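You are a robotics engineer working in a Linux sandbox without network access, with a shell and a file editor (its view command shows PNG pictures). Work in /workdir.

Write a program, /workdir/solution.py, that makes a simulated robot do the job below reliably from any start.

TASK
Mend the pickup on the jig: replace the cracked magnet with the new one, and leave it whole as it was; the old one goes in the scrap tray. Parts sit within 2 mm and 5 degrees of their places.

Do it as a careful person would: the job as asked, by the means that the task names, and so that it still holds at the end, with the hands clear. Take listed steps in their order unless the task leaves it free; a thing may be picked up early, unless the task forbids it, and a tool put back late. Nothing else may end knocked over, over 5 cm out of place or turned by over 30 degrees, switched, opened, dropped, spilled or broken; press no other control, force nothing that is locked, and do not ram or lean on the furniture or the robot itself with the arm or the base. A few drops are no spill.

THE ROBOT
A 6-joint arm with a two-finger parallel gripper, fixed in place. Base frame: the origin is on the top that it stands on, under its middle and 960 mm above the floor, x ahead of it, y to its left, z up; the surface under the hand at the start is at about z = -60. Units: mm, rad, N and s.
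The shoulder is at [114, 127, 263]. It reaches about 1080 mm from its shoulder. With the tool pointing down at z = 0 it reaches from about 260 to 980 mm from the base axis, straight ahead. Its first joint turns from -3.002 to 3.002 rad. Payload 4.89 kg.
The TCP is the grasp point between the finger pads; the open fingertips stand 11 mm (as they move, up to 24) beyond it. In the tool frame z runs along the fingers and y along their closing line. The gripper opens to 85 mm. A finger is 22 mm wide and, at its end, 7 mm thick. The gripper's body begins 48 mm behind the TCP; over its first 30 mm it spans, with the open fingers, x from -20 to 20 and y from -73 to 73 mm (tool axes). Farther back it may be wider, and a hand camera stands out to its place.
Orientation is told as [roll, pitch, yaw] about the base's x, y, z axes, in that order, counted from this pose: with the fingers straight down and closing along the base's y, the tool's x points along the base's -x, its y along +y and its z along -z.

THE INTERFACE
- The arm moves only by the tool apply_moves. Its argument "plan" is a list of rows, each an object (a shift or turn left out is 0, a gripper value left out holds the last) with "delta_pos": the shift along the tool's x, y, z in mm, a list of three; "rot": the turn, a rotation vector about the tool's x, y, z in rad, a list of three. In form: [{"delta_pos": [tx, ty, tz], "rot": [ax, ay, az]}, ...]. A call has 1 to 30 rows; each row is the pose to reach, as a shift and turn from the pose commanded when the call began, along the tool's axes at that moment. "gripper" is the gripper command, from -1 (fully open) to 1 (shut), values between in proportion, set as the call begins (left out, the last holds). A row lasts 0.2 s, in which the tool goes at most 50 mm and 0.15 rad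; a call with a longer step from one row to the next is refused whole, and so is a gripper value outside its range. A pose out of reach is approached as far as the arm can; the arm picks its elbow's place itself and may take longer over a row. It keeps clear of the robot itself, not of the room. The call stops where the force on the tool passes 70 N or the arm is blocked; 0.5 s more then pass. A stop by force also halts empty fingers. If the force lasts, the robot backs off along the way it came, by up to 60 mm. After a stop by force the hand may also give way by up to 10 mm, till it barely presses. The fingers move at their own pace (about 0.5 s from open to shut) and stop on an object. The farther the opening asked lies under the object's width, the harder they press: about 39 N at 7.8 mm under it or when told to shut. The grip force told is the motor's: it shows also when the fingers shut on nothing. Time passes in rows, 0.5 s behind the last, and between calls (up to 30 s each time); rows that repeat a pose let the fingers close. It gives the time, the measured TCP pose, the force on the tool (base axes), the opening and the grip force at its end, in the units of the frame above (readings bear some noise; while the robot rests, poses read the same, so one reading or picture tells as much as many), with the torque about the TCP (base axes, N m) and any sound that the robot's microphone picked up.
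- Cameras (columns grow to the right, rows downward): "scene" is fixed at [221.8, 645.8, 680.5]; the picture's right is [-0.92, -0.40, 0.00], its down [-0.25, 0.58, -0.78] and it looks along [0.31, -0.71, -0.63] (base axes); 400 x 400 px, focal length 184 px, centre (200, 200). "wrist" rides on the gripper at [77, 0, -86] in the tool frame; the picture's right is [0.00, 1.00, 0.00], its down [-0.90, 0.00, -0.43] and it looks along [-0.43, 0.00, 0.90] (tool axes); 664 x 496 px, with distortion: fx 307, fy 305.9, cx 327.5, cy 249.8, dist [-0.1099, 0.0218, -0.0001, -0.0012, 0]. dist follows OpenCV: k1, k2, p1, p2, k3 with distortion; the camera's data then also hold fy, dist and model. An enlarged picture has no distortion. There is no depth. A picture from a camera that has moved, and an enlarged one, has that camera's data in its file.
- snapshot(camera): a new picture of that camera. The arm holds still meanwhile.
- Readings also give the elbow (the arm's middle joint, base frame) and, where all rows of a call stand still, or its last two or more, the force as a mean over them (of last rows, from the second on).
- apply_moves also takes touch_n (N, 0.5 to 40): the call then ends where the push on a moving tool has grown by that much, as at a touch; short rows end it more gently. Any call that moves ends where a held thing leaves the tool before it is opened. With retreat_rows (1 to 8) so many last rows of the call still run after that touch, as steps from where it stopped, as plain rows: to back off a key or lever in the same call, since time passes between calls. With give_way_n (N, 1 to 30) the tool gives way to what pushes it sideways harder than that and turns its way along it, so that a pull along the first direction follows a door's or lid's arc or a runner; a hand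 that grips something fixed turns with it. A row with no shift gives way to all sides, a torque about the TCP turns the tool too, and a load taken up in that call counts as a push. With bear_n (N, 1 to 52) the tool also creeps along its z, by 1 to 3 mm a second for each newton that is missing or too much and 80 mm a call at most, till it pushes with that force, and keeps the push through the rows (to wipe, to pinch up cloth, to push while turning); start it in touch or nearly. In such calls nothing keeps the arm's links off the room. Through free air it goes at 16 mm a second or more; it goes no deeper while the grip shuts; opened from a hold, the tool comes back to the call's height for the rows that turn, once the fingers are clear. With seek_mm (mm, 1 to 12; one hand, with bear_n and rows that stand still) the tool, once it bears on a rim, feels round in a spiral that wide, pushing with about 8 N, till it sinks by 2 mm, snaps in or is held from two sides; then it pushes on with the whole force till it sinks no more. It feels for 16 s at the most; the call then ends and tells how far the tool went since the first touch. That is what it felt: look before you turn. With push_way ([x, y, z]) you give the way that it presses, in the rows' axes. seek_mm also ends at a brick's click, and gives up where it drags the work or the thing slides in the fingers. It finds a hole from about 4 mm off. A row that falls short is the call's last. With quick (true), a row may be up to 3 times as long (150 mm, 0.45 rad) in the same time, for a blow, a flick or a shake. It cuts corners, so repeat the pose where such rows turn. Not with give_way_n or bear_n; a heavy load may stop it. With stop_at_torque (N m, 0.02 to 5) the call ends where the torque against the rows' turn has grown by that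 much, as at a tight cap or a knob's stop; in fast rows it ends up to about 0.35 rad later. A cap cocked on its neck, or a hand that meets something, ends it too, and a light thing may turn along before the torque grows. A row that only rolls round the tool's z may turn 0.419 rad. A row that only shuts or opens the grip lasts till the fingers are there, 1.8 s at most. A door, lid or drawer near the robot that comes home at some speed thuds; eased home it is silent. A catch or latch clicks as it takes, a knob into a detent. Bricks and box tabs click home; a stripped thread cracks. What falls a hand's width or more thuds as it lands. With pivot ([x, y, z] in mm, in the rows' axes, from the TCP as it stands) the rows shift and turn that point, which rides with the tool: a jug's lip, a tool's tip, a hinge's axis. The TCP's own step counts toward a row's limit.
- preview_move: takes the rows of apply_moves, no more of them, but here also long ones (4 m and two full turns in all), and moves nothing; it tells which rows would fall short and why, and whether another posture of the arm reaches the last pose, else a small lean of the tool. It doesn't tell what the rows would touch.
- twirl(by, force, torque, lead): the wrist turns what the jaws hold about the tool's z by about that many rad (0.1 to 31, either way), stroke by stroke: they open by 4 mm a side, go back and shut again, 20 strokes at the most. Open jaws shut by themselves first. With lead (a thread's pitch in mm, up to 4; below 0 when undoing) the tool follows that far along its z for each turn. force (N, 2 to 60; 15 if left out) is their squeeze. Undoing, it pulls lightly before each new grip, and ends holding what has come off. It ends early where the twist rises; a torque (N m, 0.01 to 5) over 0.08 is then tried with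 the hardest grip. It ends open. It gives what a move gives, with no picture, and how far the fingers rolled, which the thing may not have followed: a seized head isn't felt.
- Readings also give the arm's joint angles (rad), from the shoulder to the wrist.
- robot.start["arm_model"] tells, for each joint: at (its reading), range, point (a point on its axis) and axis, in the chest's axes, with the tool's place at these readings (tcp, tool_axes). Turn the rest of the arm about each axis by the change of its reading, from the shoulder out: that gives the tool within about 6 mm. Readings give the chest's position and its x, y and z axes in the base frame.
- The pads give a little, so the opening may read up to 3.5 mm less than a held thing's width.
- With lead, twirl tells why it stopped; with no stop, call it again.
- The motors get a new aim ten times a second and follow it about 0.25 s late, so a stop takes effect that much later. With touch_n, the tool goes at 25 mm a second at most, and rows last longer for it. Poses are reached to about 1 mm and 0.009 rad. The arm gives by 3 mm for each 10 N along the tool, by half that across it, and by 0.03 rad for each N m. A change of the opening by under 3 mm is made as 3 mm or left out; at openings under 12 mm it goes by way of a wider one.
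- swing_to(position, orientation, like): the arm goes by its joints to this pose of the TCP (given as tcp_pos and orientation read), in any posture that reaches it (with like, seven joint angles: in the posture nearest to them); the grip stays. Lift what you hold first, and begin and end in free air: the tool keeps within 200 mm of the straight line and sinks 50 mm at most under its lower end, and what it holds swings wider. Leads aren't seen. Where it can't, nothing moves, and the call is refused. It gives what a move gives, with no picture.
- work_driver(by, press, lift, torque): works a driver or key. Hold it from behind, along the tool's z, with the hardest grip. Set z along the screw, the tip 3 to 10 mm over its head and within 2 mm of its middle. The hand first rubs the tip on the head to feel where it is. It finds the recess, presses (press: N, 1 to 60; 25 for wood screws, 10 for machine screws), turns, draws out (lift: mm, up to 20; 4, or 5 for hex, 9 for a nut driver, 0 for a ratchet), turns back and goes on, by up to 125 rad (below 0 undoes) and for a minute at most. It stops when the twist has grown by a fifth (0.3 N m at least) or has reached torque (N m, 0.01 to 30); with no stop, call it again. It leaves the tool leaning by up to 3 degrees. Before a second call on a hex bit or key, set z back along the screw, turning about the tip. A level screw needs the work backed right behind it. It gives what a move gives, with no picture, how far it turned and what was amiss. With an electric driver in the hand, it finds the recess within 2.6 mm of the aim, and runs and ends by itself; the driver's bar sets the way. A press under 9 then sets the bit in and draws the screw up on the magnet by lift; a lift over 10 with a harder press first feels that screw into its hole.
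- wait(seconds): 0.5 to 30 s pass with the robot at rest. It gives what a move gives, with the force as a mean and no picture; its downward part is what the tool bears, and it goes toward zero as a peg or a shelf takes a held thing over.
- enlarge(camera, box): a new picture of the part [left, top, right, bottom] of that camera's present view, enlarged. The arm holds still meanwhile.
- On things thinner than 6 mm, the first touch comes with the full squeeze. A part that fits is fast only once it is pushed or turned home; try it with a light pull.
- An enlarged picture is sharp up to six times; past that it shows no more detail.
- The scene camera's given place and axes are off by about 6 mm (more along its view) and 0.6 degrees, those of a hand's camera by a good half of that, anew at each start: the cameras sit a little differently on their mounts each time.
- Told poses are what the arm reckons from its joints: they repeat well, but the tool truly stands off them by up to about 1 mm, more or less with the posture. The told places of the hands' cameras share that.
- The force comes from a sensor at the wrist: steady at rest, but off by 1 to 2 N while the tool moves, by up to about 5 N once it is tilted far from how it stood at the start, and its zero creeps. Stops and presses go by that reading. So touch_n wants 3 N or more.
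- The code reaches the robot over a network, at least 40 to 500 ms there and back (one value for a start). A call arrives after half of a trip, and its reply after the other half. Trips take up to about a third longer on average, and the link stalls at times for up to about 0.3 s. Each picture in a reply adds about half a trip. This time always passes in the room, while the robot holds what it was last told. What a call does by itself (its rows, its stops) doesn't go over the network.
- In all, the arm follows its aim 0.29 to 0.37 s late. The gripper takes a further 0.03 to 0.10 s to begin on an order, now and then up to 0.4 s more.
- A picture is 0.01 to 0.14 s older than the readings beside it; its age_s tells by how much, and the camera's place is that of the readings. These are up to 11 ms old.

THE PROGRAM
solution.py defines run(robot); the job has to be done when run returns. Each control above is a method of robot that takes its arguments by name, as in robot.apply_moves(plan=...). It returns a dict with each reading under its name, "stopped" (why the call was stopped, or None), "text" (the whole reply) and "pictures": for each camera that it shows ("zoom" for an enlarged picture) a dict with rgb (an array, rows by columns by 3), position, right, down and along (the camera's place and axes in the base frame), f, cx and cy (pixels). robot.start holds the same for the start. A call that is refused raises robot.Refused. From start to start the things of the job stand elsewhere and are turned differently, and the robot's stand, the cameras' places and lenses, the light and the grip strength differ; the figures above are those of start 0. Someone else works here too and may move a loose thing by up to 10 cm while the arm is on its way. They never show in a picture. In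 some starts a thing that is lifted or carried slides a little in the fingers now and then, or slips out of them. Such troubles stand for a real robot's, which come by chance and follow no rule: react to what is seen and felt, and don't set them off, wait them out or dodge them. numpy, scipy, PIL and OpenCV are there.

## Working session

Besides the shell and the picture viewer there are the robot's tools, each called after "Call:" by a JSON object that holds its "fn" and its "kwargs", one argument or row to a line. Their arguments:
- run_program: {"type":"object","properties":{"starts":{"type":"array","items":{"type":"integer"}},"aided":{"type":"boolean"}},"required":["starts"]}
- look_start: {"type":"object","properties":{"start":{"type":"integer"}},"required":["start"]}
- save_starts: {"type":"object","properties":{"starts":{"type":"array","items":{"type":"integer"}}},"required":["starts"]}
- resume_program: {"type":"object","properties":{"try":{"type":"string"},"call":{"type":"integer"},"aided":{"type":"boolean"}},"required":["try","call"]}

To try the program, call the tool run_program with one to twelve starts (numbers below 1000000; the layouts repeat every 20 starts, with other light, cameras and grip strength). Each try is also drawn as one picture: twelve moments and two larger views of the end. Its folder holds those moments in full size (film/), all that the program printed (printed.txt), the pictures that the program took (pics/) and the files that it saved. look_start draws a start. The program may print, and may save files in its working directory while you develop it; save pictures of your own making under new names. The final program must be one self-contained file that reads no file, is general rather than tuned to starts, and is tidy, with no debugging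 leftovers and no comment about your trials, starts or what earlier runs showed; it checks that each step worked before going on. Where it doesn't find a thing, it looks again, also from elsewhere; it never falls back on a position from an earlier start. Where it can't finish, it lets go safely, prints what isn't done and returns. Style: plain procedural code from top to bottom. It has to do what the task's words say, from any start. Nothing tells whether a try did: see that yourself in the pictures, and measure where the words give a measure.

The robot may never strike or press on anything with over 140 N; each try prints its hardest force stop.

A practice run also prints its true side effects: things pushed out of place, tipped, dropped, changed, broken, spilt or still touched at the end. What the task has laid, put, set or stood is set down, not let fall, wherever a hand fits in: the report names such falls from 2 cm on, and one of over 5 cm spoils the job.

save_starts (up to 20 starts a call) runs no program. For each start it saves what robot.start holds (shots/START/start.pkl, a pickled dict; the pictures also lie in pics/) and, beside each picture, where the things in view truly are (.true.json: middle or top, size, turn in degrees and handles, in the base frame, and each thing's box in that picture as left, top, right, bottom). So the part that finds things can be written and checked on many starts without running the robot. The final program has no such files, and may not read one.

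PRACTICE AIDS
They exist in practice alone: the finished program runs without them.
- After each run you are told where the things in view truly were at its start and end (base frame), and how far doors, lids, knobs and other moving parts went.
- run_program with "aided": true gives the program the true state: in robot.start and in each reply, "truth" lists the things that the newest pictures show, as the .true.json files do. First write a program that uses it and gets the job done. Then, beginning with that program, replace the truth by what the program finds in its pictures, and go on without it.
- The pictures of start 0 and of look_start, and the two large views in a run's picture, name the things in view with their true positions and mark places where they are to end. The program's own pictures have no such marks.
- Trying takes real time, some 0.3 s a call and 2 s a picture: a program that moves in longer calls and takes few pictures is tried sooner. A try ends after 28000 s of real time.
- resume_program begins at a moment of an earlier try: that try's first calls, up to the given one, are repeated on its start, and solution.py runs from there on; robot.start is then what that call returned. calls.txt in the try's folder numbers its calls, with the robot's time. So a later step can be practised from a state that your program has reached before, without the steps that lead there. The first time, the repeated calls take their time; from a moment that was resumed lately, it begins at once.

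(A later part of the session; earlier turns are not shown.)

```bash
cd /workdir && cat src/c_geom.py src/d_edge.py src/e_models.py src/f_plan.py | grep -v '# DBG'
```

```text
# ---------------------------------------------------------------- poses

def pose(x=0.0, y=0.0, z=0.0, rx=0.0, ry=0.0, rz=0.0):
    matrix = np.eye(4)
    matrix[:3, :3] = Rotation.from_rotvec([rx, ry, rz]).as_matrix()
    matrix[:3, 3] = x, y, z
    return matrix


def six(matrix):
    """The shift and rotation vector of a pose."""
    return np.r_[matrix[:3, 3], Rotation.from_matrix(matrix[:3, :3]).as_rotvec()]


def inv(matrix):
    return np.linalg.inv(matrix)


def carry(matrix, points):
    return np.asarray(points, float) @ matrix[:3, :3].T + matrix[:3, 3]


def yaw_of(matrix):
    return np.arctan2(matrix[1, 0], matrix[0, 0])


def apart(first, second):
    """The distance between two poses, seen from above."""
    return np.hypot(*(first - second)[:2, 3])


def wrap(angle, period=np.pi):
    return (angle + period / 2) % period - period / 2


def levelled(matrix, z=None):
    return pose(matrix[0, 3], matrix[1, 3], matrix[2, 3] if z is None else z, rz=yaw_of(matrix))


def raised(matrix, height):
    return pose(z=height) @ matrix


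# ---------------------------------------------------------------- pictures

def as_view(picture):
    """A picture with its told camera pose, its lens and the brightness from which on it is burnt out."""
    camera = np.eye(4)
    axes = np.array([picture["right"], picture["down"], picture["along"]], float).T
    camera[:3, :3] = Rotation.from_matrix(axes).as_matrix()
    camera[:3, 3] = picture["position"]
    rgb = cv2.GaussianBlur(np.asarray(picture["rgb"], np.float32), (0, 0), 0.8)
    return {"rgb": rgb, "glare": max(195.0, np.percentile(rgb.min(2), 99.8) - 9.0), "told": camera,
            "f": np.array([picture["f"], picture.get("fy", picture["f"])]),
            "centre": np.array([picture["cx"], picture["cy"]]),
            "dist": np.array(picture.get("dist", np.zeros(5)), float)}


def project(view, camera, points):
    """Pixels and depths of base-frame points."""
    local = (points - camera[:3, 3]) @ camera[:3, :3]
    depth = np.maximum(local[..., 2], 1.0)
    x, y = local[..., 0] / depth, local[..., 1] / depth
    k1, k2, p1, p2, k3 = view["dist"]
    r2 = np.minimum(x * x + y * y, 4.0)
    radial = 1 + r2 * (k1 + r2 * (k2 + r2 * k3))
    bent = np.stack([x * radial + 2 * p1 * x * y + p2 * (r2 + 2 * x * x),
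                     y * radial + p1 * (r2 + 2 * y * y) + 2 * p2 * x * y], -1)
    return bent * view["f"] + view["centre"], depth


def sample(view, pixels):
    """Colours at a 2-D array of pixels; NaN outside the picture."""
    return cv2.remap(view["rgb"], pixels.astype(np.float32), None, cv2.INTER_LINEAR,
                     borderMode=cv2.BORDER_CONSTANT, borderValue=(np.nan,) * 3)

# ---------------------------------------------------------------- edge models and their fitting

WARM, LIGHT, DARK, ANY = range(4)   # how the inside of an edge differs from its outside
FAR, BOTH, NEAR = -1, 0, 1          # on which side of the thing, seen from the camera, an edge shows


def outline(length, width, z, cue, side=BOTH, corner=0.0, bevel=0.0, at=(0.0, 0.0), step=2.0):
    """Edge samples round a level rectangle, as rows of point, outward normal, bevel radius, cue, side."""
    a, b = length / 2 - corner, width / 2 - corner
    rows = []
    for nx, ny, out, half in ((1, 0, a, b), (0, 1, b, a), (-1, 0, a, b), (0, -1, b, a)):
        half -= 0.0 if corner else 1.0
        if half > 0.5:
            for s in np.linspace(-half, half, max(3, int(2 * half / step) + 1)):
                rows.append((nx * (out + corner) - ny * s, ny * (out + corner) + nx * s, nx, ny))
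    count = 4 * int(round(corner * np.pi / 2 / step))
    for angle in (np.arange(count) + 0.5) * 2 * np.pi / max(count, 1):
        nx, ny = np.cos(angle), np.sin(angle)
        rows.append((np.sign(nx) * a + corner * nx, np.sign(ny) * b + corner * ny, nx, ny))
    return np.array([(at[0] + x - bevel * nx, at[1] + y - bevel * ny, z - bevel, nx, ny, bevel, cue, side)
                     for x, y, nx, ny in rows])


def humped(length, width, z, cue, radius):
    """Edge samples of a bar whose top curves down at both ends."""
    sides = outline(length - 2 * radius + 3.0, width, z, cue)
    ends = outline(length, width - 4.0, z, ANY, bevel=radius, step=width / 16)
    return np.vstack([sides[sides[:, 3] == 0], ends[ends[:, 4] == 0]])


def find_edges(view, camera, thing, edges, reach):
    """Look across each edge sample, `reach` mm either way, for the step in colour that it stands for."""
    points = carry(thing, edges[:, :3])
    normals = edges[:, 3:5] @ thing[:3, :2].T
    facing = np.sign(np.sum(normals * (camera[:3, 3] - points), 1))
    pixels, depth = project(view, camera, points)
    along = project(view, camera, points + 0.5 * np.cross(thing[:3, 2], normals))[0] - pixels
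    across = along[:, ::-1] * [1, -1] / np.maximum(np.linalg.norm(along, axis=1, keepdims=True), 1e-9)
    across *= np.sign(np.sum(across * (project(view, camera, points + 0.5 * normals)[0] - pixels), 1))[:, None]
    scale = view["f"][0] / depth
    pixels = pixels + across * (edges[:, 5] * scale)[:, None]
    half = int(np.clip(reach * np.median(scale) / 0.75, 3, 80))
    offsets = np.arange(-half - 2, half + 3) * 0.75
    lines = pixels[:, None] + offsets[:, None] * across[:, None]
    profile = np.mean([sample(view, lines + s * along[:, None]) for s in (-1.0, 0.0, 1.0)], 0)
    drop = profile[:, :-4] - profile[:, 4:]
    cues = np.stack([drop[..., 0] - drop[..., 2], drop.mean(2), -drop.mean(2), np.sqrt((drop ** 2).mean(2))])
    step = cues[edges[:, 6].astype(int), np.arange(len(edges))]
    shown = np.isfinite(step).all(1) & (edges[:, 7] * facing >= 0) & (profile.min((1, 2)) < view["glare"])
    step = np.nan_to_num(step)
    peak = (step[:, 1:-1] >= step[:, :-2]) & (step[:, 1:-1] >= step[:, 2:])
    nearness = np.exp(-0.7 * (offsets[3:-3] / offsets[-3]) ** 2)
    best = np.argmax(peak * np.sqrt(np.maximum(step[:, 1:-1], 0)) * nearness, 1) + 1
    before, top, after = (step[np.arange(len(edges)), best + k] for k in (-1, 0, 1))
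    offset = offsets[best + 2] + 0.375 * np.clip((after - before) / np.maximum(2 * top - before - after, 1e-6), -1, 1)
    weight = peak[np.arange(len(edges)), best - 1] * np.clip((top - 4.0) / 12.0, 0.0, 1.0)
    return {"edges": edges[shown], "pixel": (pixels + offset[:, None] * across)[shown], "across": across[shown],
            "scale": scale[shown], "weight": weight[shown]}


def edge_gaps(view, camera, thing, found):
    """How far, in mm, the model's edges lie outside those found."""
    pixels = project(view, camera, carry(thing, found["edges"][:, :3]))[0]
    return np.sum((pixels - found["pixel"]) * found["across"], 1) / found["scale"] + found["edges"][:, 5]


def fit_edges(edges, views, stage, slack, reaches):
    """Fit parameters that begin at zero and may stray by about `slack`.

    stage(parameters, index) gives the camera's pose and the thing's pose for one view. Returns the
    parameters and, for each view, the share of the edge samples that were found where the model has them.
    """
    slack = np.asarray(slack, float)
    values = np.zeros(len(slack))
    for reach in reaches:
        found = [find_edges(view, *stage(values, i), edges, reach) for i, view in enumerate(views)]

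        def gaps(trial):
            return np.concatenate([edge_gaps(view, *stage(trial, i), found[i]) for i, view in enumerate(views)])

        weight = np.concatenate([f["weight"] for f in found])
        gap = gaps(values)
        slope = np.stack([(gaps(values + 1e-3 * row) - gap) * 1e3 for row in np.diag(slack)], 1)
        change = np.zeros(len(slack))
        for spread in reach * np.array([0.5, 0.35, 0.25, 0.18, 0.15, 0.15]):
            trust = weight / (1 + ((gap + slope @ change) / spread) ** 2) ** 2 / (0.15 + spread) ** 2
            change = -np.linalg.solve(slope.T @ (slope * trust[:, None]) + np.eye(len(slack)),
                                      slope.T @ (trust * gap) + values / slack)
        values = values + change * slack
    shares = []
    for i, view in enumerate(views):
        close = np.abs(edge_gaps(view, *stage(values, i), found[i])) < 0.2 + 0.5 / found[i]["scale"]
        shares.append(np.sum(close & (found[i]["weight"] > 0.2)) / max(len(close), 0.25 * len(edges)))
    return values, np.array(shares)

# ---------------------------------------------------------------- the things of the job

PLATE_TOP, SPACER_TOP, COIL_TOP, COVER_TOP = 21.0, 25.8, 36.8, 39.0    # over the bench
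COIL_ROW = 9.4                                                         # from the jig's middle line
TRAY_SIZE, TRAY_FLOOR, TRAY_RIM = np.array([110.0, 90.0]), 4.0, 27.0

BOARD_EDGES = np.vstack([outline(109.7, 56.0, 10.5, WARM, FAR, bevel=2.5, step=3.0),
                         outline(109.7, 56.0, 5.0, WARM, NEAR, bevel=2.5, step=3.0)])
SCREW_EDGES = np.vstack([outline(5.7, 5.7, 12.5, WARM, FAR, corner=2.85, at=(x, 0.0), step=1.2)
                         for x in (-41.8, 41.8)])
SPACER_EDGES = np.vstack([outline(12.8, 9.0, 25.7, WARM, FAR, at=(x, y), step=1.2)
                          for x in (-21.4, 21.4) for y in (-11.35, 11.35)])
JIG_EDGES = np.vstack([BOARD_EDGES, SCREW_EDGES])
POLE_EDGES = np.vstack([outline(4.84, 4.84, 11.4, ANY, corner=2.42, at=(x, 0.0), step=1.0)
                        for x in np.linspace(-25.0, 25.0, 6)])
BAR_EDGES = np.vstack([outline(56.8, 12.0, 4.9, ANY, FAR, step=1.2), outline(56.8, 12.0, 4.9, LIGHT, NEAR, step=1.2)])
HOLE_EDGES = np.vstack([outline(3.3, 3.3, 11.0, DARK, corner=1.65, at=(x, 0.0), step=0.5) for x in (-20.0, 20.0)])


def mirrored(kind, x, y, length, width, weight):
    """A patch (kind of surface, middle, size, weight) with its mirror images."""
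    return [(kind, a, b, length, width, weight) for a in sorted({x, -x}) for b in sorted({y, -y})]


def face(kind, length, width):
    """The patches of a rectangle's face and edges."""
    patches = mirrored("end edge", length / 2, 0, 1, width / 2, 1.2)
    for x in (0, length / 3 - 2):
        patches += mirrored(kind, x, 0, length / 4, max(width - 4, 1), 2)
        patches += mirrored("side edge", x, width / 2, length / 4, 1, 0.7)
    return patches


def slab(kind, length, width):
    """The patches of a rectangle that stands out from its surroundings."""
    return (face(kind, length, width) + mirrored("not " + kind, 0, width / 2 + 4, length, 3, 0.3)
            + mirrored("not " + kind, length / 2 + 4, 0, 3, width, 0.3))


JIG_PATTERN = (mirrored("steel", 0, 0, 56, 26, 3) + mirrored("not mat", 46, 18, 12, 12, 1)
               + mirrored("steel", 65, 0, 14, 14, 1.5) + mirrored("mat", 0, 38, 100, 10, 1.5)
               + mirrored("mat", 68, 22, 14, 12, 0.7) + mirrored("mat", 86, 0, 10, 20, 0.7))
TRAY_PATTERN = (mirrored("red", 0, 42, 90, 4, 1) + mirrored("red", 52, 0, 4, 70, 1)
                + mirrored("side edge", 0, 45, 80, 1, 0.7) + mirrored("end edge", 55, 0, 1, 60, 0.7)
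                + mirrored("mat", 0, 60, 90, 12, 0.5) + mirrored("mat", 70, 0, 12, 70, 0.5)
                + mirrored("not mat", 0, 0, 80, 60, 2))
BLACK_PATTERN = ([patch for x in (5, 15, 25) for patch in mirrored("steel", x, 0, 2, 2, 1)]
                 + [patch for x in (0, 10, 20) for patch in mirrored("not steel", x, 0, 2, 2, 0.7)]
                 + mirrored("mat", 0, 6, 50, 3, 2))
HOLE_PATTERN = mirrored("end edge", 20, 0, 2, 1, 1) + mirrored("side edge", 20, 0, 1, 2, 1)


# A part has a size, a pattern that finds it and edges that measure it. It is held by its ends or by its sides,
# with the fingertips `tips` over its underside. On the way into its seat it meets a rim; `catches` tells, from
# which height on, in what way to feel for the way on. Seated, it may stand `proud` at the places `probes`.
# After a fall it may lie in one of its `toppled` forms, from which it has to be rolled upright.

def toppled(name, size, pattern, edges):
    return {"name": name, "size": size, "by_ends": True, "tips": 0.2 * size[2], "pattern": pattern, "edges": edges}


def magnet_model(name, kind, edges):
    on_edge = toppled(name, (57.0, 5.0, 12.0), slab(kind, 57, 5), outline(56.8, 5.0, 11.9, ANY, step=1.2))
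    return {"name": name, "size": (57.0, 12.0, 5.0), "by_ends": False, "tips": 0.8, "toppled": (on_edge,),
            "rim": 4.8, "catches": ((3.4, "across"), (0.7, "along")), "proud": 1.0, "probes": (-15.0, 15.0),
            "pattern": slab(kind, 57, 12), "edges": edges}


def coil_model(name, kind, cue, pattern, edges):
    flanges = [patch for x in (0, 18) for patch in mirrored(kind, x, 4.6, 14, 1, 0.7)]
    on_side = toppled(name, (64.8, 11.0, 17.7), face("mat", 63, 9) + flanges, humped(63.4, 11.0, 17.7, cue, 8.5))
    upside_down = toppled(name, (64.8, 17.7, 11.0), face(kind, 64, 18) + HOLE_PATTERN,
                          np.vstack([HOLE_EDGES, outline(64.6, 17.7, 10.9, cue, corner=8.85)]))
    return {"name": name, "size": (64.8, 17.7, 11.0), "by_ends": True, "tips": 2.0, "toppled": (upside_down, on_side),
            "rim": 4.7, "catches": ((3.0, "round"),), "proud": 1.8, "probes": (0.0,),
            "pattern": pattern, "edges": edges}


def cover_model(name):
    on_side = toppled(name, (70.0, 18.0, 40.0), slab("steel", 69, 18), humped(70.0, 17.8, 40.0, LIGHT, 4.5))
    upside_down = toppled(name, (70.0, 40.0, 18.0), slab("steel", 70, 40),
                          np.vstack([outline(70.4, 40.4, 18.0, LIGHT, corner=4.7, step=1.5),
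                                     outline(67.4, 37.4, 18.0, ANY, corner=3.2, step=3.0)]))
    return {"name": name, "size": (70.0, 40.0, 18.0), "by_ends": False, "tips": 4.0, "toppled": (upside_down, on_side),
            "rim": 15.8, "catches": ((12.0, "round"),), "proud": 3.0, "probes": (0.0,),
            "pattern": slab("steel", 70, 40), "edges": outline(69.2, 39.2, 18.3, LIGHT, corner=4.5, step=1.5)}


COVER = cover_model("cover")
CREAM_COIL = coil_model("cream coil", "cream", LIGHT, slab("cream", 64, 18),
                        np.vstack([POLE_EDGES, outline(64.6, 17.7, 10.9, LIGHT, corner=8.85)]))
BLACK_COIL = coil_model("black coil", "mat", ANY, BLACK_PATTERN, POLE_EDGES)
OLD_MAGNET = magnet_model("cracked magnet", "rust", outline(56.8, 12.0, 4.9, ANY, step=1.2))
NEW_MAGNET = magnet_model("new magnet", "steel", BAR_EDGES)
PARTS = (COVER, CREAM_COIL, BLACK_COIL, OLD_MAGNET, NEW_MAGNET)
# ---------------------------------------------------------------- plan views of the bench

def plan_view(view, camera, frame, half, cell):
    """The picture laid flat on the x-y plane of `frame`; NaN where that plane is not seen."""
    x, y = np.meshgrid(np.arange(-half[0], half[0] + 1e-6, cell), np.arange(-half[1], half[1] + 1e-6, cell))
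    pixels = project(view, camera, carry(frame, np.stack([x, y, np.zeros_like(x)], -1)))[0]
    rgb = sample(view, pixels)
    rgb[(pixels[..., 1] - view["centre"][1]) / view["f"][1] > FINGER_LINE] = np.nan
    return {"rgb": rgb, "seen": np.isfinite(rgb[..., 0]), "frame": frame, "x": x, "y": y, "cell": cell}


def bench_colour(rgb):
    """The colour of the dark mat, which fills most of any picture of the bench."""
    colours = rgb[np.abs(rgb[..., 0] - rgb[..., 1]) < 0.14 * (rgb[..., 0] + rgb[..., 1])][::7]
    if len(colours) < 20:
        return np.full(3, 60.0)
    level = colours.mean(1)
    return np.median(colours[level <= np.percentile(level, 65)], 0) + 1.0


def tones(rgb, bench):
    """Brightness as a multiple of the mat's, and warmth (red over blue) with the mat taken as grey."""
    relative = (rgb + 1.0) / bench
    return relative.mean(-1), (relative[..., 0] - relative[..., 2]) / (relative[..., 0] + relative[..., 2])


def surfaces(plan):
    """For each kind of surface, how well every cell of a plan view looks like it, from 0 to 1."""
    def above(value, limit, blur):
        return np.clip(0.5 + (value - limit) / blur, 0.0, 1.0)

    bench = bench_colour(plan["rgb"])
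    light, warmth = tones(plan["rgb"], bench)
    redness = tones(plan["rgb"][..., [0, 2, 1]], bench[[0, 2, 1]])[1]
    bright, grey = above(light, 1.8, 0.5), above(0.09, warmth, 0.06) * above(warmth, -0.18, 0.06)
    kinds = {"mat": (1 - bright) * above(0.13, np.abs(warmth), 0.06), "steel": bright * grey,
             "red": above(redness, 0.19, 0.06), "cream": bright * above(0.07, redness, 0.04),
             "rust": above(0.1, np.abs(redness - 0.135), 0.04) * above(0.8, np.abs(light - 2.0), 0.4)}
    kinds.update({"not " + kind: 1 - image for kind, image in kinds.items()})
    return {kind: np.nan_to_num(image, nan=0.2).astype(np.float32) for kind, image in kinds.items()}


def inside(plan, at, length, width):
    """The cells of a plan view that a rectangle at pose `at` covers."""
    local = carry(inv(levelled(at)) @ levelled(plan["frame"]), np.stack([plan["x"], plan["y"], 0 * plan["x"]], -1))
    return (np.abs(local[..., 0]) <= length / 2) & (np.abs(local[..., 1]) <= width / 2)


def cell_pose(plan, row, column, yaw=0.0):
    return plan["frame"] @ pose(plan["x"][row, column], plan["y"][row, column], rz=yaw)


def edge_kinds(plan):
    """A function of a yaw that tells where a plan view has edges along and across that direction, from 0 to 1."""
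    down, right = np.nan_to_num(np.gradient(np.log(plan["rgb"] + 20.0), axis=(0, 1)))
    even, odd = (right ** 2 - down ** 2).mean(-1), 2 * (right * down).mean(-1)
    near = np.ones((int(3.0 / plan["cell"]) | 1,) * 2)

    def kinds(yaw):
        lengthwise = (even * np.cos(2 * yaw) + odd * np.sin(2 * yaw)).astype(np.float32)
        return {kind: cv2.dilate(np.clip(np.sqrt(np.maximum(sign * lengthwise, 0.0)) / 0.04 - 0.5, 0.0, 1.0), near)
                for kind, sign in (("end edge", 1), ("side edge", -1))}

    return kinds


def match_pattern(plan, pattern, count):
    """The places in a plan view that agree best with a pattern of patches, as (score, pose), best first."""
    kinds, edges_at, cell = surfaces(plan), edge_kinds(plan), plan["cell"]
    rows, columns = plan["x"].shape
    side = int(np.hypot(rows, columns)) + 2
    best, best_yaw = np.zeros((rows, columns), np.float32), np.zeros((rows, columns))
    total = sum(patch[-1] for patch in pattern)
    for degrees in range(-90, 90, 4):
        turn = cv2.getRotationMatrix2D((columns / 2, rows / 2), degrees, 1.0)
        turn[:, 2] += (side - columns) / 2, (side - rows) / 2
        kinds.update(edges_at(np.radians(degrees)))
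        turned = {kind: cv2.warpAffine(kinds[kind], turn, (side, side), borderValue=0.2)
                  for kind in {patch[0] for patch in pattern}}
        score = np.zeros((side, side), np.float32)
        for kind, x, y, length, width, weight in pattern:
            mean = cv2.blur(turned[kind], (int(length / cell) | 1, int(width / cell) | 1))
            score += np.roll(np.log(0.1 + 0.9 * mean), (-round(y / cell), -round(x / cell)), (0, 1)) * (weight / total)
        score = cv2.warpAffine(np.exp(score), turn, (columns, rows), flags=cv2.WARP_INVERSE_MAP | cv2.INTER_LINEAR)
        best_yaw[score > best] = np.radians(degrees)
        best = np.maximum(best, score)
    matches = []
    for _ in range(count):
        row, column = np.unravel_index(np.argmax(best), best.shape)
        matches.append((best[row, column], cell_pose(plan, row, column, best_yaw[row, column])))
        best[np.hypot(plan["x"] - plan["x"][row, column], plan["y"] - plan["y"][row, column]) < 12.0] = 0.0
    return matches


def patch_tones(view, camera, at, z, xs, ys):
    """Brightness and warmth at a grid of points in a thing's own frame."""
    x, y = np.meshgrid(xs, ys)
    pixels = project(view, camera, carry(at, np.stack([x, y, np.full(x.shape, z)], -1)))[0]
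    return tones(sample(view, pixels), bench_colour(view["rgb"]))
```

```bash
cd /workdir && cat src/h_find.py | grep -v '# DBG'
```

```text
# ---------------------------------------------------------------- finding things

ON_THE_LEVEL = (5.0, 5.0, 1e-3, 1e-5, 1e-5, 0.1)    # slack of a pose whose height is known
ANY_WAY = (5.0, 5.0, 6.0, 0.15, 0.15, 0.1)
FAR_OVER = (5.0, 5.0, 8.0, 0.25, 0.25, 0.2)
A_LITTLE = (0.5, 0.5, 0.5, 0.01, 0.01, 0.01)
SURE, LIKELY = 0.52, 0.33                           # how well the pictures must bear out a find
FROM_AFAR, FROM_NEAR = (5.0, 3.0, 2.0, 1.2, 0.8, 0.6), (2.0, 1.2, 0.8, 0.6)


def spot_jig(view, camera, rough):
    """Where the jig seems to be in a close picture, at the height of a rough pose."""
    return match_pattern(plan_view(view, camera, levelled(rough), (110, 70), 1.0), JIG_PATTERN, 1)[0][1]


def find_jig(job):
    """Sweep the arm's reach for the jig, and measure it from straight above."""
    go_to_height(job, max(job["aim"][2, 3], job["bench"] + 380.0))
    for x, y in ((620, 130), (620, -100), (620, 360), (450, 130), (800, 130), (550, -300), (450, 550)):
        view = overview(job, x, y, 490.0)
        plan = plan_view(view, camera_of(job, view), pose(x, y, job["bench"] + 15.0), (450, 260), 2.5)
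        for score, rough in match_pattern(plan, JIG_PATTERN, 2):
            if score < 0.72 or np.hypot(*rough[:2, 3]) > 950.0:
                continue
            travel(job, viewpoint(job, rough[:3, 3], SIDEWAYS, 230.0))
            view = close_up(job, rough[:3, 3], 220.0)
            rough = spot_jig(view, camera_of(job, view), rough)
            jig, share = fit_pose(job, BOARD_EDGES, [view], levelled(rough, job["bench"]),
                                  (8.0, 8.0, 20.0, 1e-5, 1e-5, 0.1), (7.0,) + FROM_AFAR)
            if share > 0.6:
                return pose(*jig[:3, 3], rz=wrap(yaw_of(jig)))
    raise Mishap("the jig is not in sight")


def rough_mount(views, jig):
    """The shift of the camera on its mount, and the jig's place, that best explain where the jig seems to be."""
    rows, offsets = [], []
    for view in views:
        seen = spot_jig(view, view["told"], raised(jig, 15.0))
        ray = (seen - view["told"])[:3, 3]
        along_ray = np.c_[np.eye(2), -ray[:2] / ray[2]]
        rows.append(np.c_[-along_ray @ view["told"][:3, :3], np.eye(2)])
        offsets.append((seen - jig)[:2, 3])
    shifts = np.linalg.lstsq(np.vstack(rows), np.concatenate(offsets), rcond=0.05)[0]
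    return pose(*shifts[:3]), pose(*shifts[3:]) @ jig


def calibrate(job, jig):
    """Feel the height of the pickup, then find how the camera sits on its mount from views round the jig."""
    top = jig @ pose(z=COVER_TOP + finger_reach(0.0))
    travel(job, raised(top, 40.0), 0.0)
    over = feel_down(job, top[2, 3] + 8.0, 34.0) + 8.0
    if abs(over) > 25.0:
        raise Mishap("the cover is not at the height at which it was seen")
    jig = raised(jig, over)
    job["bench"] = jig[2, 3]
    shift(job, 50.0)
    middle, views = carry(jig, [0.0, 0.0, 12.0]), []
    for turn, lean in ((1.0, 0.0), (0.0, 0.325), (0.0, -0.1), (-1.0, 0.325), (-1.0, -0.15)):
        travel(job, viewpoint(job, middle, yaw_of(jig) + turn * np.pi / 2, 200.0, lean))
        views.append(close_up(job, middle, 170.0))
    mount, jig = rough_mount(views, jig)

    def stage(values, index):
        return views[index]["told"] @ mount @ pose(*values[:6]), jig @ pose(values[6], values[7], rz=values[8])

    values, shares = fit_edges(JIG_EDGES, views, stage, (4, 4, 8, 0.008, 0.008, 0.008, 5, 5, 0.03),
                               (9.0, 7.0) + FROM_AFAR)
    if np.median(shares) < 0.55:
        raise Mishap("the views of the jig do not agree")
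    job["mount"], job["jig"] = mount @ pose(*values[:6]), stage(values, 0)[1]


def map_bench(job):
    """Map the bare mat round the jig, and how far it is from the bench's edge and from bulky things."""
    jig = job["jig"]
    view = overview(job, jig[0, 3], jig[1, 3] - 15.0, 400.0)
    plan = plan_view(view, camera_of(job, view), jig, (300, 200), 2.5)
    taken = cv2.morphologyEx((surfaces(plan)["mat"] < 0.5).astype(np.uint8), cv2.MORPH_CLOSE, np.ones((3, 3)))
    regions = cv2.connectedComponents(1 - taken, connectivity=4)[1]
    near_jig = regions[inside(plan, jig, 200.0, 110.0) & (taken == 0)]
    if not len(near_jig):
        raise Mishap("no bare bench is in sight")
    mat = regions == np.bincount(near_jig).argmax()
    _, blobs, stats, _ = cv2.connectedComponentsWithStats((~mat & ~inside(plan, jig, 160.0, 70.0)).astype(np.uint8))
    bulky = (stats[blobs, cv2.CC_STAT_AREA] * plan["cell"] ** 2 > 6000.0) & (blobs > 0)
    job["map"] = {"plan": plan, "mat": mat & ~inside(plan, jig, 156.0, 62.0),
                  "outline": cv2.convexHull(np.stack([plan["x"][mat], plan["y"][mat]], 1).astype(np.float32)),
                  "from bulky": cv2.distanceTransform((~bulky).astype(np.uint8), cv2.DIST_L2, 3) * plan["cell"]}


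def on_bench(job, at):
    """Whether a place lies on the mapped part of the bench."""
    return cv2.pointPolygonTest(job["map"]["outline"], tuple((inv(job["map"]["plan"]["frame"]) @ at)[:2, 3]), False) > 0


def find_tray(job):
    """The pose of the red scrap tray."""
    for view, x, y in overviews_round(job, job["places"].get("tray", job["jig"])):
        plan = plan_view(view, camera_of(job, view), pose(x, y, job["bench"] + TRAY_RIM), (380, 200), 2.0)
        score, rim = match_pattern(plan, TRAY_PATTERN, 1)[0]
        if score > 0.8:
            job["places"]["tray"] = levelled(rim, job["bench"])
            return job["places"]["tray"]
    raise Mishap("the scrap tray is not in sight")


def middle_of(part, at):
    return carry(at, [0.0, 0.0, part["size"][2]])


def corner_heights(job, part, at):
    """How high over the bench the corners of a part's underside lie."""
    length, width = part["size"][:2]
    corners = [(x * length / 2, y * width / 2, 0.0) for x in (-1, 1) for y in (-1, 1)]
    return carry(at, corners)[:, 2] - job["bench"]


def lies_flat(job, part, at):
    return corner_heights(job, part, at).max() < 2.8


def grip_on(part, by_ends):
    """The hand's pose in a part's frame when it holds the part, and the width that it then holds."""
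    width = part["size"][0 if by_ends else 1]
    return pose(z=part["tips"] + finger_reach(width), rz=SIDEWAYS if by_ends else 0.0), width


def turned_for_wrist(at, by_ends):
    """Of a part's two poses that look alike, the one that the wrist reaches more easily."""
    return at if abs(wrap(yaw_of(at) - (0.6 if by_ends else 0.0), 2 * np.pi)) <= np.pi / 2 else at @ pose(rz=np.pi)


def view_over_grip(job, part, at, by_ends, height):
    """A picture from over the pose in which the hand would take a part."""
    travel(job, raised(levelled(at, max(at[2, 3], job["bench"])) @ grip_on(part, by_ends)[0], height))
    return close_up(job, middle_of(part, at), 125.0)


def guess_from_above(job, part, view, place):
    """How well a picture from above shows a part near a place, at any height, and the pose that it seems to have."""
    matches = []
    for height in (0.0, 12.0, 24.0, 36.0):
        frame = pose(*place[:2, 3], job["bench"] + height + part["size"][2])
        matches += match_pattern(plan_view(view, camera_of(job, view), frame, (84, 68), 0.8), part["pattern"], 2)
    matches = sorted(matches, key=lambda match: -match[0])[:5]
    starts = [(score, top, False) for score, top in matches if score > 0.62]
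    starts += [(0.9 * score, top @ pose(rx=roll, ry=pitch), True) for score, top in matches[:3] if score > 0.76
               for roll in (0.0, -0.5, 0.5) for pitch in (-0.3, 0.3, -0.6, 0.6, 0.0)]
    best = 0.0, None
    for score, top, leaning in starts:
        at = top @ pose(z=-part["size"][2])
        if leaning:
            if best[0] > 0.7:
                break
            at = fit_pose(job, part["edges"], [view], at, FAR_OVER, (7.0,) + FROM_AFAR)[0]
        at, share = fit_pose(job, part["edges"], [view], at, ANY_WAY, FROM_AFAR)
        if score * share > best[0] and on_bench(job, at):
            best = score * share, turned_for_wrist(at, part["by_ends"])
    return best


def fit_in_depth(job, part, views, guess):
    """How well pictures from several sides agree on a part near a guess, and on what pose."""
    level = levelled(guess)
    starts = [raised(at, rise) for rise in (0.0, 6.0, -6.0, 12.0, -12.0) for at in (guess, level)]
    starts += [raised(level, rise) @ pose(rx=roll, ry=pitch) for rise in (0.0, 7.0, -7.0)
               for roll, pitch in ((0.0, 0.3), (0.0, -0.3), (0.35, 0.0), (-0.35, 0.0))]
    best = 0.0, None
    for start in starts:
        at = fit_pose(job, part["edges"], views, start, ANY_WAY, FROM_AFAR)[0]
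        shares = [fit_pose(job, part["edges"], [view], at, A_LITTLE, FROM_NEAR[1:])[1] for view in views]
        agreement = (np.mean(shares) + np.min(shares)) / 2
        if -2.8 < corner_heights(job, part, at).min() < COVER_TOP + 3.0 and agreement > best[0]:
            best = agreement, at
        if best[0] > 0.85:
            break
    return best


def measure_loose(job, part, place):
    """Measure a part that may lie near a place, from above and from two sides.

    Returns how sure the find is (0 to 1), the form in which the part lies, its pose and the picture from above.
    """
    point = np.r_[place[:2, 3], job["bench"] + 10.0]
    travel(job, viewpoint(job, point, SIDEWAYS, 200.0))
    above = close_up(job, point, 185.0)
    best = 0.0, part, None, above
    for form in (part, *part["toppled"]):
        likeness, guess = guess_from_above(job, form, above, place)
        if likeness < max(0.5, best[0]):
            continue
        views = [above] + [view_over_grip(job, form, turned_for_wrist(guess, by_ends), by_ends, 55.0)
                           for by_ends in (not form["by_ends"], form["by_ends"])]
        agreement, at = fit_in_depth(job, form, views, guess)
        if likeness * agreement > best[0]:
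            if lies_flat(job, form, at):
                at = fit_pose(job, form["edges"], views[-1:], levelled(at), ON_THE_LEVEL, FROM_NEAR)[0]
                at = levelled(at, job["bench"])
            best = likeness * agreement, form, at, above
        if best[0] > 0.8:
            break
    return best


def likely_places(job, part):
    """Places at which to look closely for a loose part: where it was last, what wide pictures suggest, all round."""
    last = job["places"].get(part["name"])
    centre, radius = (job["jig"], 300.0) if last is None else (last, 170.0)
    grid = [pose(x, y) @ centre for y in (0, 55, -55, 110, -110) for x in (0, 80, -80) if x or y]
    tried = []
    if last is not None:
        yield last
    for view, x, y in overviews_round(job, centre):
        plan = plan_view(view, camera_of(job, view), pose(x, y, job["bench"] + part["size"][2]), (300, 170), 1.25)
        plan["rgb"][~inside(plan, centre, 2 * radius + 80.0, 2 * radius + 80.0)] = np.nan
        matches = match_pattern(plan, part["pattern"], 3)
        for place in [top for score, top in matches if score > 0.78] + [job["jig"]] + grid:
            new = all(apart(place, other) > 25.0 for other in tried)
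            if new and apart(place, centre) < radius and on_bench(job, place):
                tried.append(place)
                yield place


def find_loose(job, part):
    """The form in which a loose part lies, its pose and a picture of it from above."""
    finds = []
    for place in likely_places(job, part):
        finds.append(measure_loose(job, part, place))
        sureness, _, at, _ = finds[-1]
        if LIKELY < sureness <= SURE and apart(at, place) > 35.0:    # seen aslant, or only in part
            finds.append(measure_loose(job, part, at))
        if finds[-1][0] > SURE:
            break
    finds = [find for find in finds if find[0] > LIKELY + 0.12 * (find[1] is not part)]
    if not finds:
        raise Mishap(f"the {part['name']} is not in sight")
    _, form, at, view = max(finds, key=lambda find: find[0])
    job["places"][part["name"]] = at
    return form, at, view


def measure_seated(job, part, seat):
    """The pose of a part that sits in the pickup, seen from over its grip; None if it is not there."""
    view = view_over_grip(job, part, seat, part["by_ends"], 32.0)
    at, share = fit_pose(job, part["edges"], [view], seat, ON_THE_LEVEL, FROM_NEAR)
    return at if share > 0.5 and apart(at, seat) < 2.0 and abs(wrap(yaw_of(at) - yaw_of(seat))) < 0.06 else None


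def hand_room(part, by_ends):
    """Length and width of the bench that a part and the open fingers round it take up."""
    length, width = part["size"][:2]
    return (length + 32.0, max(width, 28.0)) if by_ends else (length, width + 32.0)


def others_on_bench(job, part):
    """The other parts that were last known to lie on the bench, with their places."""
    places = [(other, job["places"].get(other["name"])) for other in PARTS if other["name"] != part["name"]]
    return [(other, place) for other, place in places if place is not None and place[2, 3] < job["bench"] + 18.0]


def free_spot(job):
    """A pose near the jig at which the held part can be set down and taken again, with room to spare if possible."""
    plan, part = job["map"]["plan"], job["held"]["part"]
    held_by_ends = job["width"] > np.mean(part["size"][:2])
    needed = np.maximum(hand_room(part, held_by_ends), hand_room(part, part["by_ends"]))
    free = job["map"]["mat"].copy()
    for other, place in others_on_bench(job, part):
        free &= ~inside(plan, place, *hand_room(other, other["by_ends"]))
    for spot in job["bad spots"]:
        free &= ~inside(plan, spot, 60.0, 40.0)
    reach = np.linalg.norm(carry(plan["frame"], np.stack([plan["x"], plan["y"], 0 * plan["x"]], -1)), axis=-1)
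    distance = np.hypot(plan["x"], plan["y"])
    if "toppled" not in part:    # it is going to be rolled, which takes room for the tilted hand
        distance += 100.0 * ((plan["y"] < 0.0) | (np.abs(plan["x"]) > 190.0))
    cost = np.full(free.shape, np.inf)
    for margin, berth, penalty in ((10.0, 25.0, 0.0), (7.0, 15.0, 25.0), (4.0, 8.0, 70.0)):
        cells = [int((side + 2 * margin) / plan["cell"]) | 1 for side in needed]
        room = (free & (job["map"]["from bulky"] > berth)).astype(np.uint8)
        fits = (cv2.erode(room, np.ones(cells[::-1]), borderValue=0) > 0) & (reach > 330.0) & (reach < 900.0)
        cost = np.where(fits, np.minimum(cost, distance + penalty), cost)
    if cost.min() > 320.0:
        raise Mishap(f"there is no room on the bench for the {part['name']}")
    return cell_pose(plan, *np.unravel_index(np.argmin(cost), cost.shape))
```

Call:
{"fn": "run_program", "kwargs": {
  "starts": [40400,40401,40402,40403,40404,40405,40406,40407,40408,40409]
}}

```text
start 40400: the program ran to its end; ended at 566 s after 307 calls; force stops 0; side effects: none; picture: runs/030_start40400/film.png
truly, at the start (base frame, mm): new magnet middle [453.0, 242.0, -57.0], turned -118.0 degrees; pickup cover middle [555.0, 160.0, -30.0], turned 180.0 degrees; hum scrap top [334.0, 122.0, -56.0], turned -159.0 degrees
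truly, at the end (base frame, mm): pickup cover middle [555.0, 160.0, -30.0], turned 180.0 degrees; cracked magnet middle [333.0, 122.0, -53.0], turned -158.0 degrees; hum scrap top [334.0, 122.0, -56.0], turned -159.0 degrees; pickup chart middle [655.0, 32.0, -32.0], turned 180.0 degrees; magnet rest middle [705.0, 200.0, -53.0], turned 180.0 degrees; scrap tray middle [334.0, 122.0, -46.0], turned -159.0 degrees; sponge middle [540.0, -100.0, -44.0]; rewound cream pickup middle [701.0, -113.0, -51.0], turned 174.0 degrees; maple offcut middle [360.0, -120.0, -50.0], turned 180.0 degrees
truly, parts that move: tone knob turns from 0 (shut) to 280 (open) degrees: 140 at the start, 140 to 140 on the way, 140 at the end; volume knob turns from 0 (shut) to 280 (open) degrees: 140 at the start, 140 to 140 on the way, 140 at the end
Done: the new magnet is in the closed pickup and the cracked one is in the scrap tray.

start 40401: the program ran to its end; ended at 572 s after 297 calls; force stops 0; side effects: none; picture: runs/030_start40401/film.png
truly, at the start (base frame, mm): new magnet middle [698.0, 256.0, -57.0], turned 139.0 degrees; pickup cover middle [605.0, 160.0, -30.0], turned 180.0 degrees; hum scrap top [371.0, 97.0, -56.0], turned 174.0 degrees; scrap tray middle [371.0, 97.0, -46.0], turned 174.0 degrees; maple offcut middle [410.0, -120.0, -50.0], turned 180.0 degrees; sponge middle [590.0, -100.0, -44.0]; pickup chart middle [705.0, 32.0, -32.0], turned 180.0 degrees
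truly, at the end (base frame, mm): pickup cover middle [605.0, 160.0, -30.0], turned 180.0 degrees; cracked magnet middle [372.0, 96.0, -53.0], turned 174.0 degrees; hum scrap top [371.0, 97.0, -56.0], turned 174.0 degrees; pickup chart middle [705.0, 32.0, -32.0], turned 180.0 degrees; magnet rest middle [755.0, 200.0, -53.0], turned 180.0 degrees; scrap tray middle [371.0, 97.0, -46.0], turned 174.0 degrees; sponge middle [590.0, -100.0, -44.0]; rewound cream pickup middle [751.0, -113.0, -51.0], turned 174.0 degrees; maple offcut middle [410.0, -120.0, -50.0], turned 180.0 degrees
truly, parts that move: tone knob turns from 0 (shut) to 280 (open) degrees: 140 at the start, 140 to 140 on the way, 140 at the end; volume knob turns from 0 (shut) to 280 (open) degrees: 140 at the start, 140 to 140 on the way, 140 at the end
Done: the new magnet is in the closed pickup and the cracked one is in the scrap tray.

start 40402: the program ran to its end; ended at 649 s after 325 calls; force stops 0; side effects: none; picture: runs/030_start40402/film.png
truly, at the start (base frame, mm): new magnet middle [887.0, 174.0, -55.0], turned -61.0 degrees; pickup cover middle [755.0, 160.0, -30.0], turned 180.0 degrees; hum scrap top [575.0, 55.0, -56.0], turned -142.0 degrees
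truly, at the end (base frame, mm): pickup cover middle [755.0, 160.0, -30.0], turned 180.0 degrees; cracked magnet middle [576.0, 55.0, -53.0], turned -142.0 degrees; hum scrap top [575.0, 55.0, -56.0], turned -142.0 degrees; magnet rest middle [887.0, 137.0, -53.0], turned 178.0 degrees; pickup chart middle [855.0, 31.0, -32.0], turned 180.0 degrees; scrap tray middle [575.0, 55.0, -46.0], turned -142.0 degrees; sponge middle [740.0, -100.0, -44.0]; rewound cream pickup middle [901.0, -113.0, -51.0], turned 174.0 degrees; maple offcut middle [560.0, -120.0, -50.0], turned 180.0 degrees
truly, parts that move: tone knob turns from 0 (shut) to 280 (open) degrees: 140 at the start, 140 to 140 on the way, 140 at the end; volume knob turns from 0 (shut) to 280 (open) degrees: 140 at the start, 140 to 140 on the way, 140 at the end
Done: the new magnet is in the closed pickup and the cracked one is in the scrap tray.

start 40403: the program ran to its end; ended at 656 s after 317 calls; force stops 0; side effects: none; picture: runs/030_start40403/film.png
truly, at the start (base frame, mm): new magnet middle [619.0, 92.0, -50.0], turned 32.0 degrees; pickup cover middle [555.0, 110.0, -30.0], turned 180.0 degrees; hum scrap top [390.0, 99.0, -56.0], turned -166.0 degrees; magnet rest middle [705.0, 150.0, -53.0], turned 180.0 degrees; pickup chart middle [655.0, -18.0, -32.0], turned 180.0 degrees; scrap tray middle [390.0, 99.0, -46.0], turned -166.0 degrees; sponge middle [540.0, -150.0, -44.0]; rewound cream pickup middle [701.0, -163.0, -51.0], turned 174.0 degrees; tone knob middle [963.0, 7.0, -4.0], turned to 140.0 degrees (shut 0.0, open 280.0); volume knob middle [1002.0, 20.0, -4.0], turned to 140.0 degrees (shut 0.0, open 280.0)
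truly, at the end (base frame, mm): pickup cover middle [555.0, 110.0, -30.0], turned 180.0 degrees; cracked magnet middle [389.0, 98.0, -53.0], turned -166.0 degrees; hum scrap top [390.0, 99.0, -56.0], turned -166.0 degrees; pickup chart middle [655.0, -18.0, -32.0], turned 180.0 degrees; magnet rest middle [705.0, 150.0, -53.0], turned 180.0 degrees; scrap tray middle [390.0, 99.0, -46.0], turned -166.0 degrees; sponge middle [540.0, -150.0, -44.0]; rewound cream pickup middle [701.0, -163.0, -51.0], turned 174.0 degrees; maple offcut middle [360.0, -170.0, -50.0], turned 180.0 degrees
truly, parts that move: tone knob turns from 0 (shut) to 280 (open) degrees: 140 at the start, 140 to 140 on the way, 140 at the end; volume knob turns from 0 (shut) to 280 (open) degrees: 140 at the start, 140 to 140 on the way, 140 at the end
Done: the new magnet is in the closed pickup and the cracked one is in the scrap tray.

start 40404: the program ran to its end; ended at 675 s after 322 calls; force stops 0; side effects: none; picture: runs/030_start40404/film.png
truly, at the start (base frame, mm): new magnet middle [811.0, 188.0, -55.0], turned 108.0 degrees; pickup cover middle [655.0, 160.0, -30.0], turned 180.0 degrees; hum scrap top [418.0, 134.0, -56.0], turned 162.0 degrees; pickup chart middle [755.0, 32.0, -32.0], turned 180.0 degrees; scrap tray middle [418.0, 134.0, -46.0], turned 162.0 degrees; magnet rest middle [830.0, 153.0, -53.0], turned -150.0 degrees; sponge middle [640.0, -100.0, -44.0]; maple offcut middle [460.0, -120.0, -50.0], turned 180.0 degrees; rewound cream pickup middle [801.0, -113.0, -51.0], turned 174.0 degrees
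truly, at the end (base frame, mm): pickup cover middle [655.0, 160.0, -30.0], turned 180.0 degrees; cracked magnet middle [417.0, 134.0, -53.0], turned 162.0 degrees; hum scrap top [418.0, 134.0, -56.0], turned 162.0 degrees; pickup chart middle [755.0, 32.0, -32.0], turned 180.0 degrees; magnet rest middle [830.0, 153.0, -53.0], turned -150.0 degrees; scrap tray middle [418.0, 134.0, -46.0], turned 162.0 degrees; sponge middle [640.0, -100.0, -44.0]; rewound cream pickup middle [801.0, -113.0, -51.0], turned 174.0 degrees; maple offcut middle [460.0, -120.0, -50.0], turned 180.0 degrees
truly, parts that move: tone knob turns from 0 (shut) to 280 (open) degrees: 140 at the start, 140 to 140 on the way, 140 at the end; volume knob turns from 0 (shut) to 280 (open) degrees: 140 at the start, 140 to 140 on the way, 140 at the end
Done: the new magnet is in the closed pickup and the cracked one is in the scrap tray.

start 40405: the program ran to its end; ended at 643 s after 338 calls; force stops 0; side effects: none; picture: runs/030_start40405/film.png
truly, at the start (base frame, mm): new magnet middle [568.0, 247.0, -57.0], turned -121.0 degrees; pickup cover middle [655.0, 160.0, -30.0], turned 180.0 degrees; hum scrap top [486.0, 134.0, -56.0], turned 159.0 degrees; scrap tray middle [486.0, 134.0, -46.0], turned 159.0 degrees
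truly, at the end (base frame, mm): pickup cover middle [655.0, 160.0, -30.0], turned 180.0 degrees; cracked magnet middle [485.0, 134.0, -53.0], turned 158.0 degrees; hum scrap top [486.0, 134.0, -56.0], turned 159.0 degrees; pickup chart middle [755.0, 31.0, -32.0], turned 180.0 degrees; magnet rest middle [805.0, 200.0, -53.0], turned 180.0 degrees; scrap tray middle [486.0, 134.0, -46.0], turned 159.0 degrees; sponge middle [640.0, -100.0, -44.0]; rewound cream pickup middle [801.0, -113.0, -51.0], turned 174.0 degrees; maple offcut middle [460.0, -120.0, -50.0], turned 180.0 degrees
truly, parts that move: tone knob turns from 0 (shut) to 280 (open) degrees: 140 at the start, 140 to 140 on the way, 140 at the end; volume knob turns from 0 (shut) to 280 (open) degrees: 140 at the start, 140 to 140 on the way, 140 at the end
Trying to put the black coil back: the black coil left the fingers.
Done: the new magnet is in the closed pickup and the cracked one is in the scrap tray.

start 40406: the program ran to its end; ended at 746 s after 375 calls; force stops 0; side effects: none; picture: runs/030_start40406/film.png
truly, at the start (base frame, mm): new magnet middle [638.0, 297.0, -57.0], turned -150.0 degrees; pickup cover middle [605.0, 210.0, -30.0], turned 180.0 degrees; hum scrap top [445.0, 173.0, -56.0], turned -154.0 degrees; scrap tray middle [445.0, 173.0, -46.0], turned -154.0 degrees; maple offcut middle [410.0, -70.0, -50.0], turned 180.0 degrees; sponge middle [590.0, -50.0, -44.0]; pickup chart middle [705.0, 82.0, -32.0], turned 180.0 degrees
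truly, at the end (base frame, mm): pickup cover middle [605.0, 210.0, -30.0], turned -180.0 degrees; cracked magnet middle [445.0, 173.0, -53.0], turned -154.0 degrees; hum scrap top [445.0, 173.0, -56.0], turned -154.0 degrees; pickup chart middle [705.0, 82.0, -32.0], turned 180.0 degrees; magnet rest middle [755.0, 250.0, -53.0], turned 180.0 degrees; scrap tray middle [445.0, 173.0, -46.0], turned -154.0 degrees; sponge middle [590.0, -50.0, -44.0]; rewound cream pickup middle [751.0, -63.0, -51.0], turned 174.0 degrees; maple offcut middle [410.0, -70.0, -50.0], turned 180.0 degrees
truly, parts that move: tone knob turns from 0 (shut) to 280 (open) degrees: 140 at the start, 140 to 140 on the way, 140 at the end; volume knob turns from 0 (shut) to 280 (open) degrees: 140 at the start, 140 to 140 on the way, 140 at the end
Trying to put the new magnet in: the new magnet left the fingers.
Done: the new magnet is in the closed pickup and the cracked one is in the scrap tray.

start 40407: the program ran to its end; ended at 622 s after 324 calls; force stops 0; side effects: none; picture: runs/030_start40407/film.png
truly, at the start (base frame, mm): new magnet middle [664.0, 297.0, -53.0], turned 142.0 degrees; pickup cover middle [555.0, 260.0, -30.0], turned 180.0 degrees; hum scrap top [387.0, 178.0, -56.0], turned 176.0 degrees; scrap tray middle [387.0, 178.0, -46.0], turned 176.0 degrees; magnet rest middle [694.0, 318.0, -53.0], turned -164.0 degrees; pickup chart middle [655.0, 132.0, -32.0], turned 180.0 degrees
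truly, at the end (base frame, mm): pickup cover middle [555.0, 260.0, -30.0], turned 180.0 degrees; cracked magnet middle [387.0, 178.0, -53.0], turned 174.0 degrees; hum scrap top [387.0, 178.0, -56.0], turned 176.0 degrees; pickup chart middle [655.0, 132.0, -32.0], turned 180.0 degrees; magnet rest middle [694.0, 318.0, -53.0], turned -164.0 degrees; scrap tray middle [387.0, 178.0, -46.0], turned 176.0 degrees; sponge middle [540.0, 0.0, -44.0]; rewound cream pickup middle [701.0, -13.0, -51.0], turned 174.0 degrees; maple offcut middle [360.0, -20.0, -50.0], turned 180.0 degrees
truly, parts that move: tone knob turns from 0 (shut) to 280 (open) degrees: 140 at the start, 140 to 140 on the way, 140 at the end; volume knob turns from 0 (shut) to 280 (open) degrees: 140 at the start, 140 to 140 on the way, 140 at the end
Done: the new magnet is in the closed pickup and the cracked one is in the scrap tray.

start 40408: the program ran to its end; ended at 654 s after 297 calls; force stops 0; side effects: none; picture: runs/030_start40408/film.png
truly, at the start (base frame, mm): new magnet middle [813.0, 276.0, -57.0], turned -88.0 degrees; pickup cover middle [755.0, 210.0, -30.0], turned 180.0 degrees; hum scrap top [523.0, 132.0, -56.0], turned -160.0 degrees; scrap tray middle [523.0, 132.0, -46.0], turned -160.0 degrees; maple offcut middle [560.0, -70.0, -50.0], turned 180.0 degrees; sponge middle [740.0, -50.0, -44.0]; pickup chart middle [855.0, 82.0, -32.0], turned 180.0 degrees
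truly, at the end (base frame, mm): pickup cover middle [755.0, 210.0, -30.0], turned -180.0 degrees; cracked magnet middle [523.0, 132.0, -53.0], turned -162.0 degrees; hum scrap top [523.0, 132.0, -56.0], turned -160.0 degrees; pickup chart middle [855.0, 82.0, -32.0], turned 180.0 degrees; magnet rest middle [905.0, 250.0, -53.0], turned 180.0 degrees; scrap tray middle [523.0, 132.0, -46.0], turned -160.0 degrees; sponge middle [740.0, -50.0, -44.0]; rewound cream pickup middle [901.0, -63.0, -51.0], turned 174.0 degrees; maple offcut middle [560.0, -70.0, -50.0], turned 180.0 degrees
truly, parts that move: tone knob turns from 0 (shut) to 280 (open) degrees: 140 at the start, 140 to 140 on the way, 140 at the end; volume knob turns from 0 (shut) to 280 (open) degrees: 140 at the start, 140 to 140 on the way, 140 at the end
Done: the new magnet is in the closed pickup and the cracked one is in the scrap tray.

start 40409: the program ran to its end; ended at 625 s after 333 calls; force stops 0; side effects: none; picture: runs/030_start40409/film.png
truly, at the start (base frame, mm): new magnet middle [603.0, 253.0, -57.0], turned -40.0 degrees; pickup cover middle [655.0, 160.0, -30.0], turned 180.0 degrees; hum scrap top [415.0, 44.0, -56.0], turned 165.0 degrees; open tin of wax middle [580.0, -240.0, -52.0], turned 180.0 degrees; maple offcut middle [460.0, -120.0, -50.0], turned 180.0 degrees; sponge middle [640.0, -100.0, -44.0]; masking tape middle [460.0, -340.0, -47.0], turned 180.0 degrees; scrap tray middle [415.0, 44.0, -46.0], turned 165.0 degrees
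truly, at the end (base frame, mm): pickup cover middle [655.0, 160.0, -30.0], turned 180.0 degrees; cracked magnet middle [416.0, 44.0, -53.0], turned 166.0 degrees; hum scrap top [415.0, 44.0, -56.0], turned 165.0 degrees; pickup chart middle [755.0, 31.0, -32.0], turned 180.0 degrees; magnet rest middle [805.0, 200.0, -53.0], turned 180.0 degrees; sponge middle [640.0, -100.0, -44.0]; scrap tray middle [415.0, 44.0, -46.0], turned 165.0 degrees; rewound cream pickup middle [801.0, -113.0, -51.0], turned 174.0 degrees; maple offcut middle [460.0, -120.0, -50.0], turned 180.0 degrees
truly, parts that move: tone knob turns from 0 (shut) to 280 (open) degrees: 140 at the start, 140 to 140 on the way, 140 at the end; volume knob turns from 0 (shut) to 280 (open) degrees: 140 at the start, 140 to 140 on the way, 140 at the end
Trying to put the cream coil back: the cream coil left the fingers.
Done: the new magnet is in the closed pickup and the cracked one is in the scrap tray.
```

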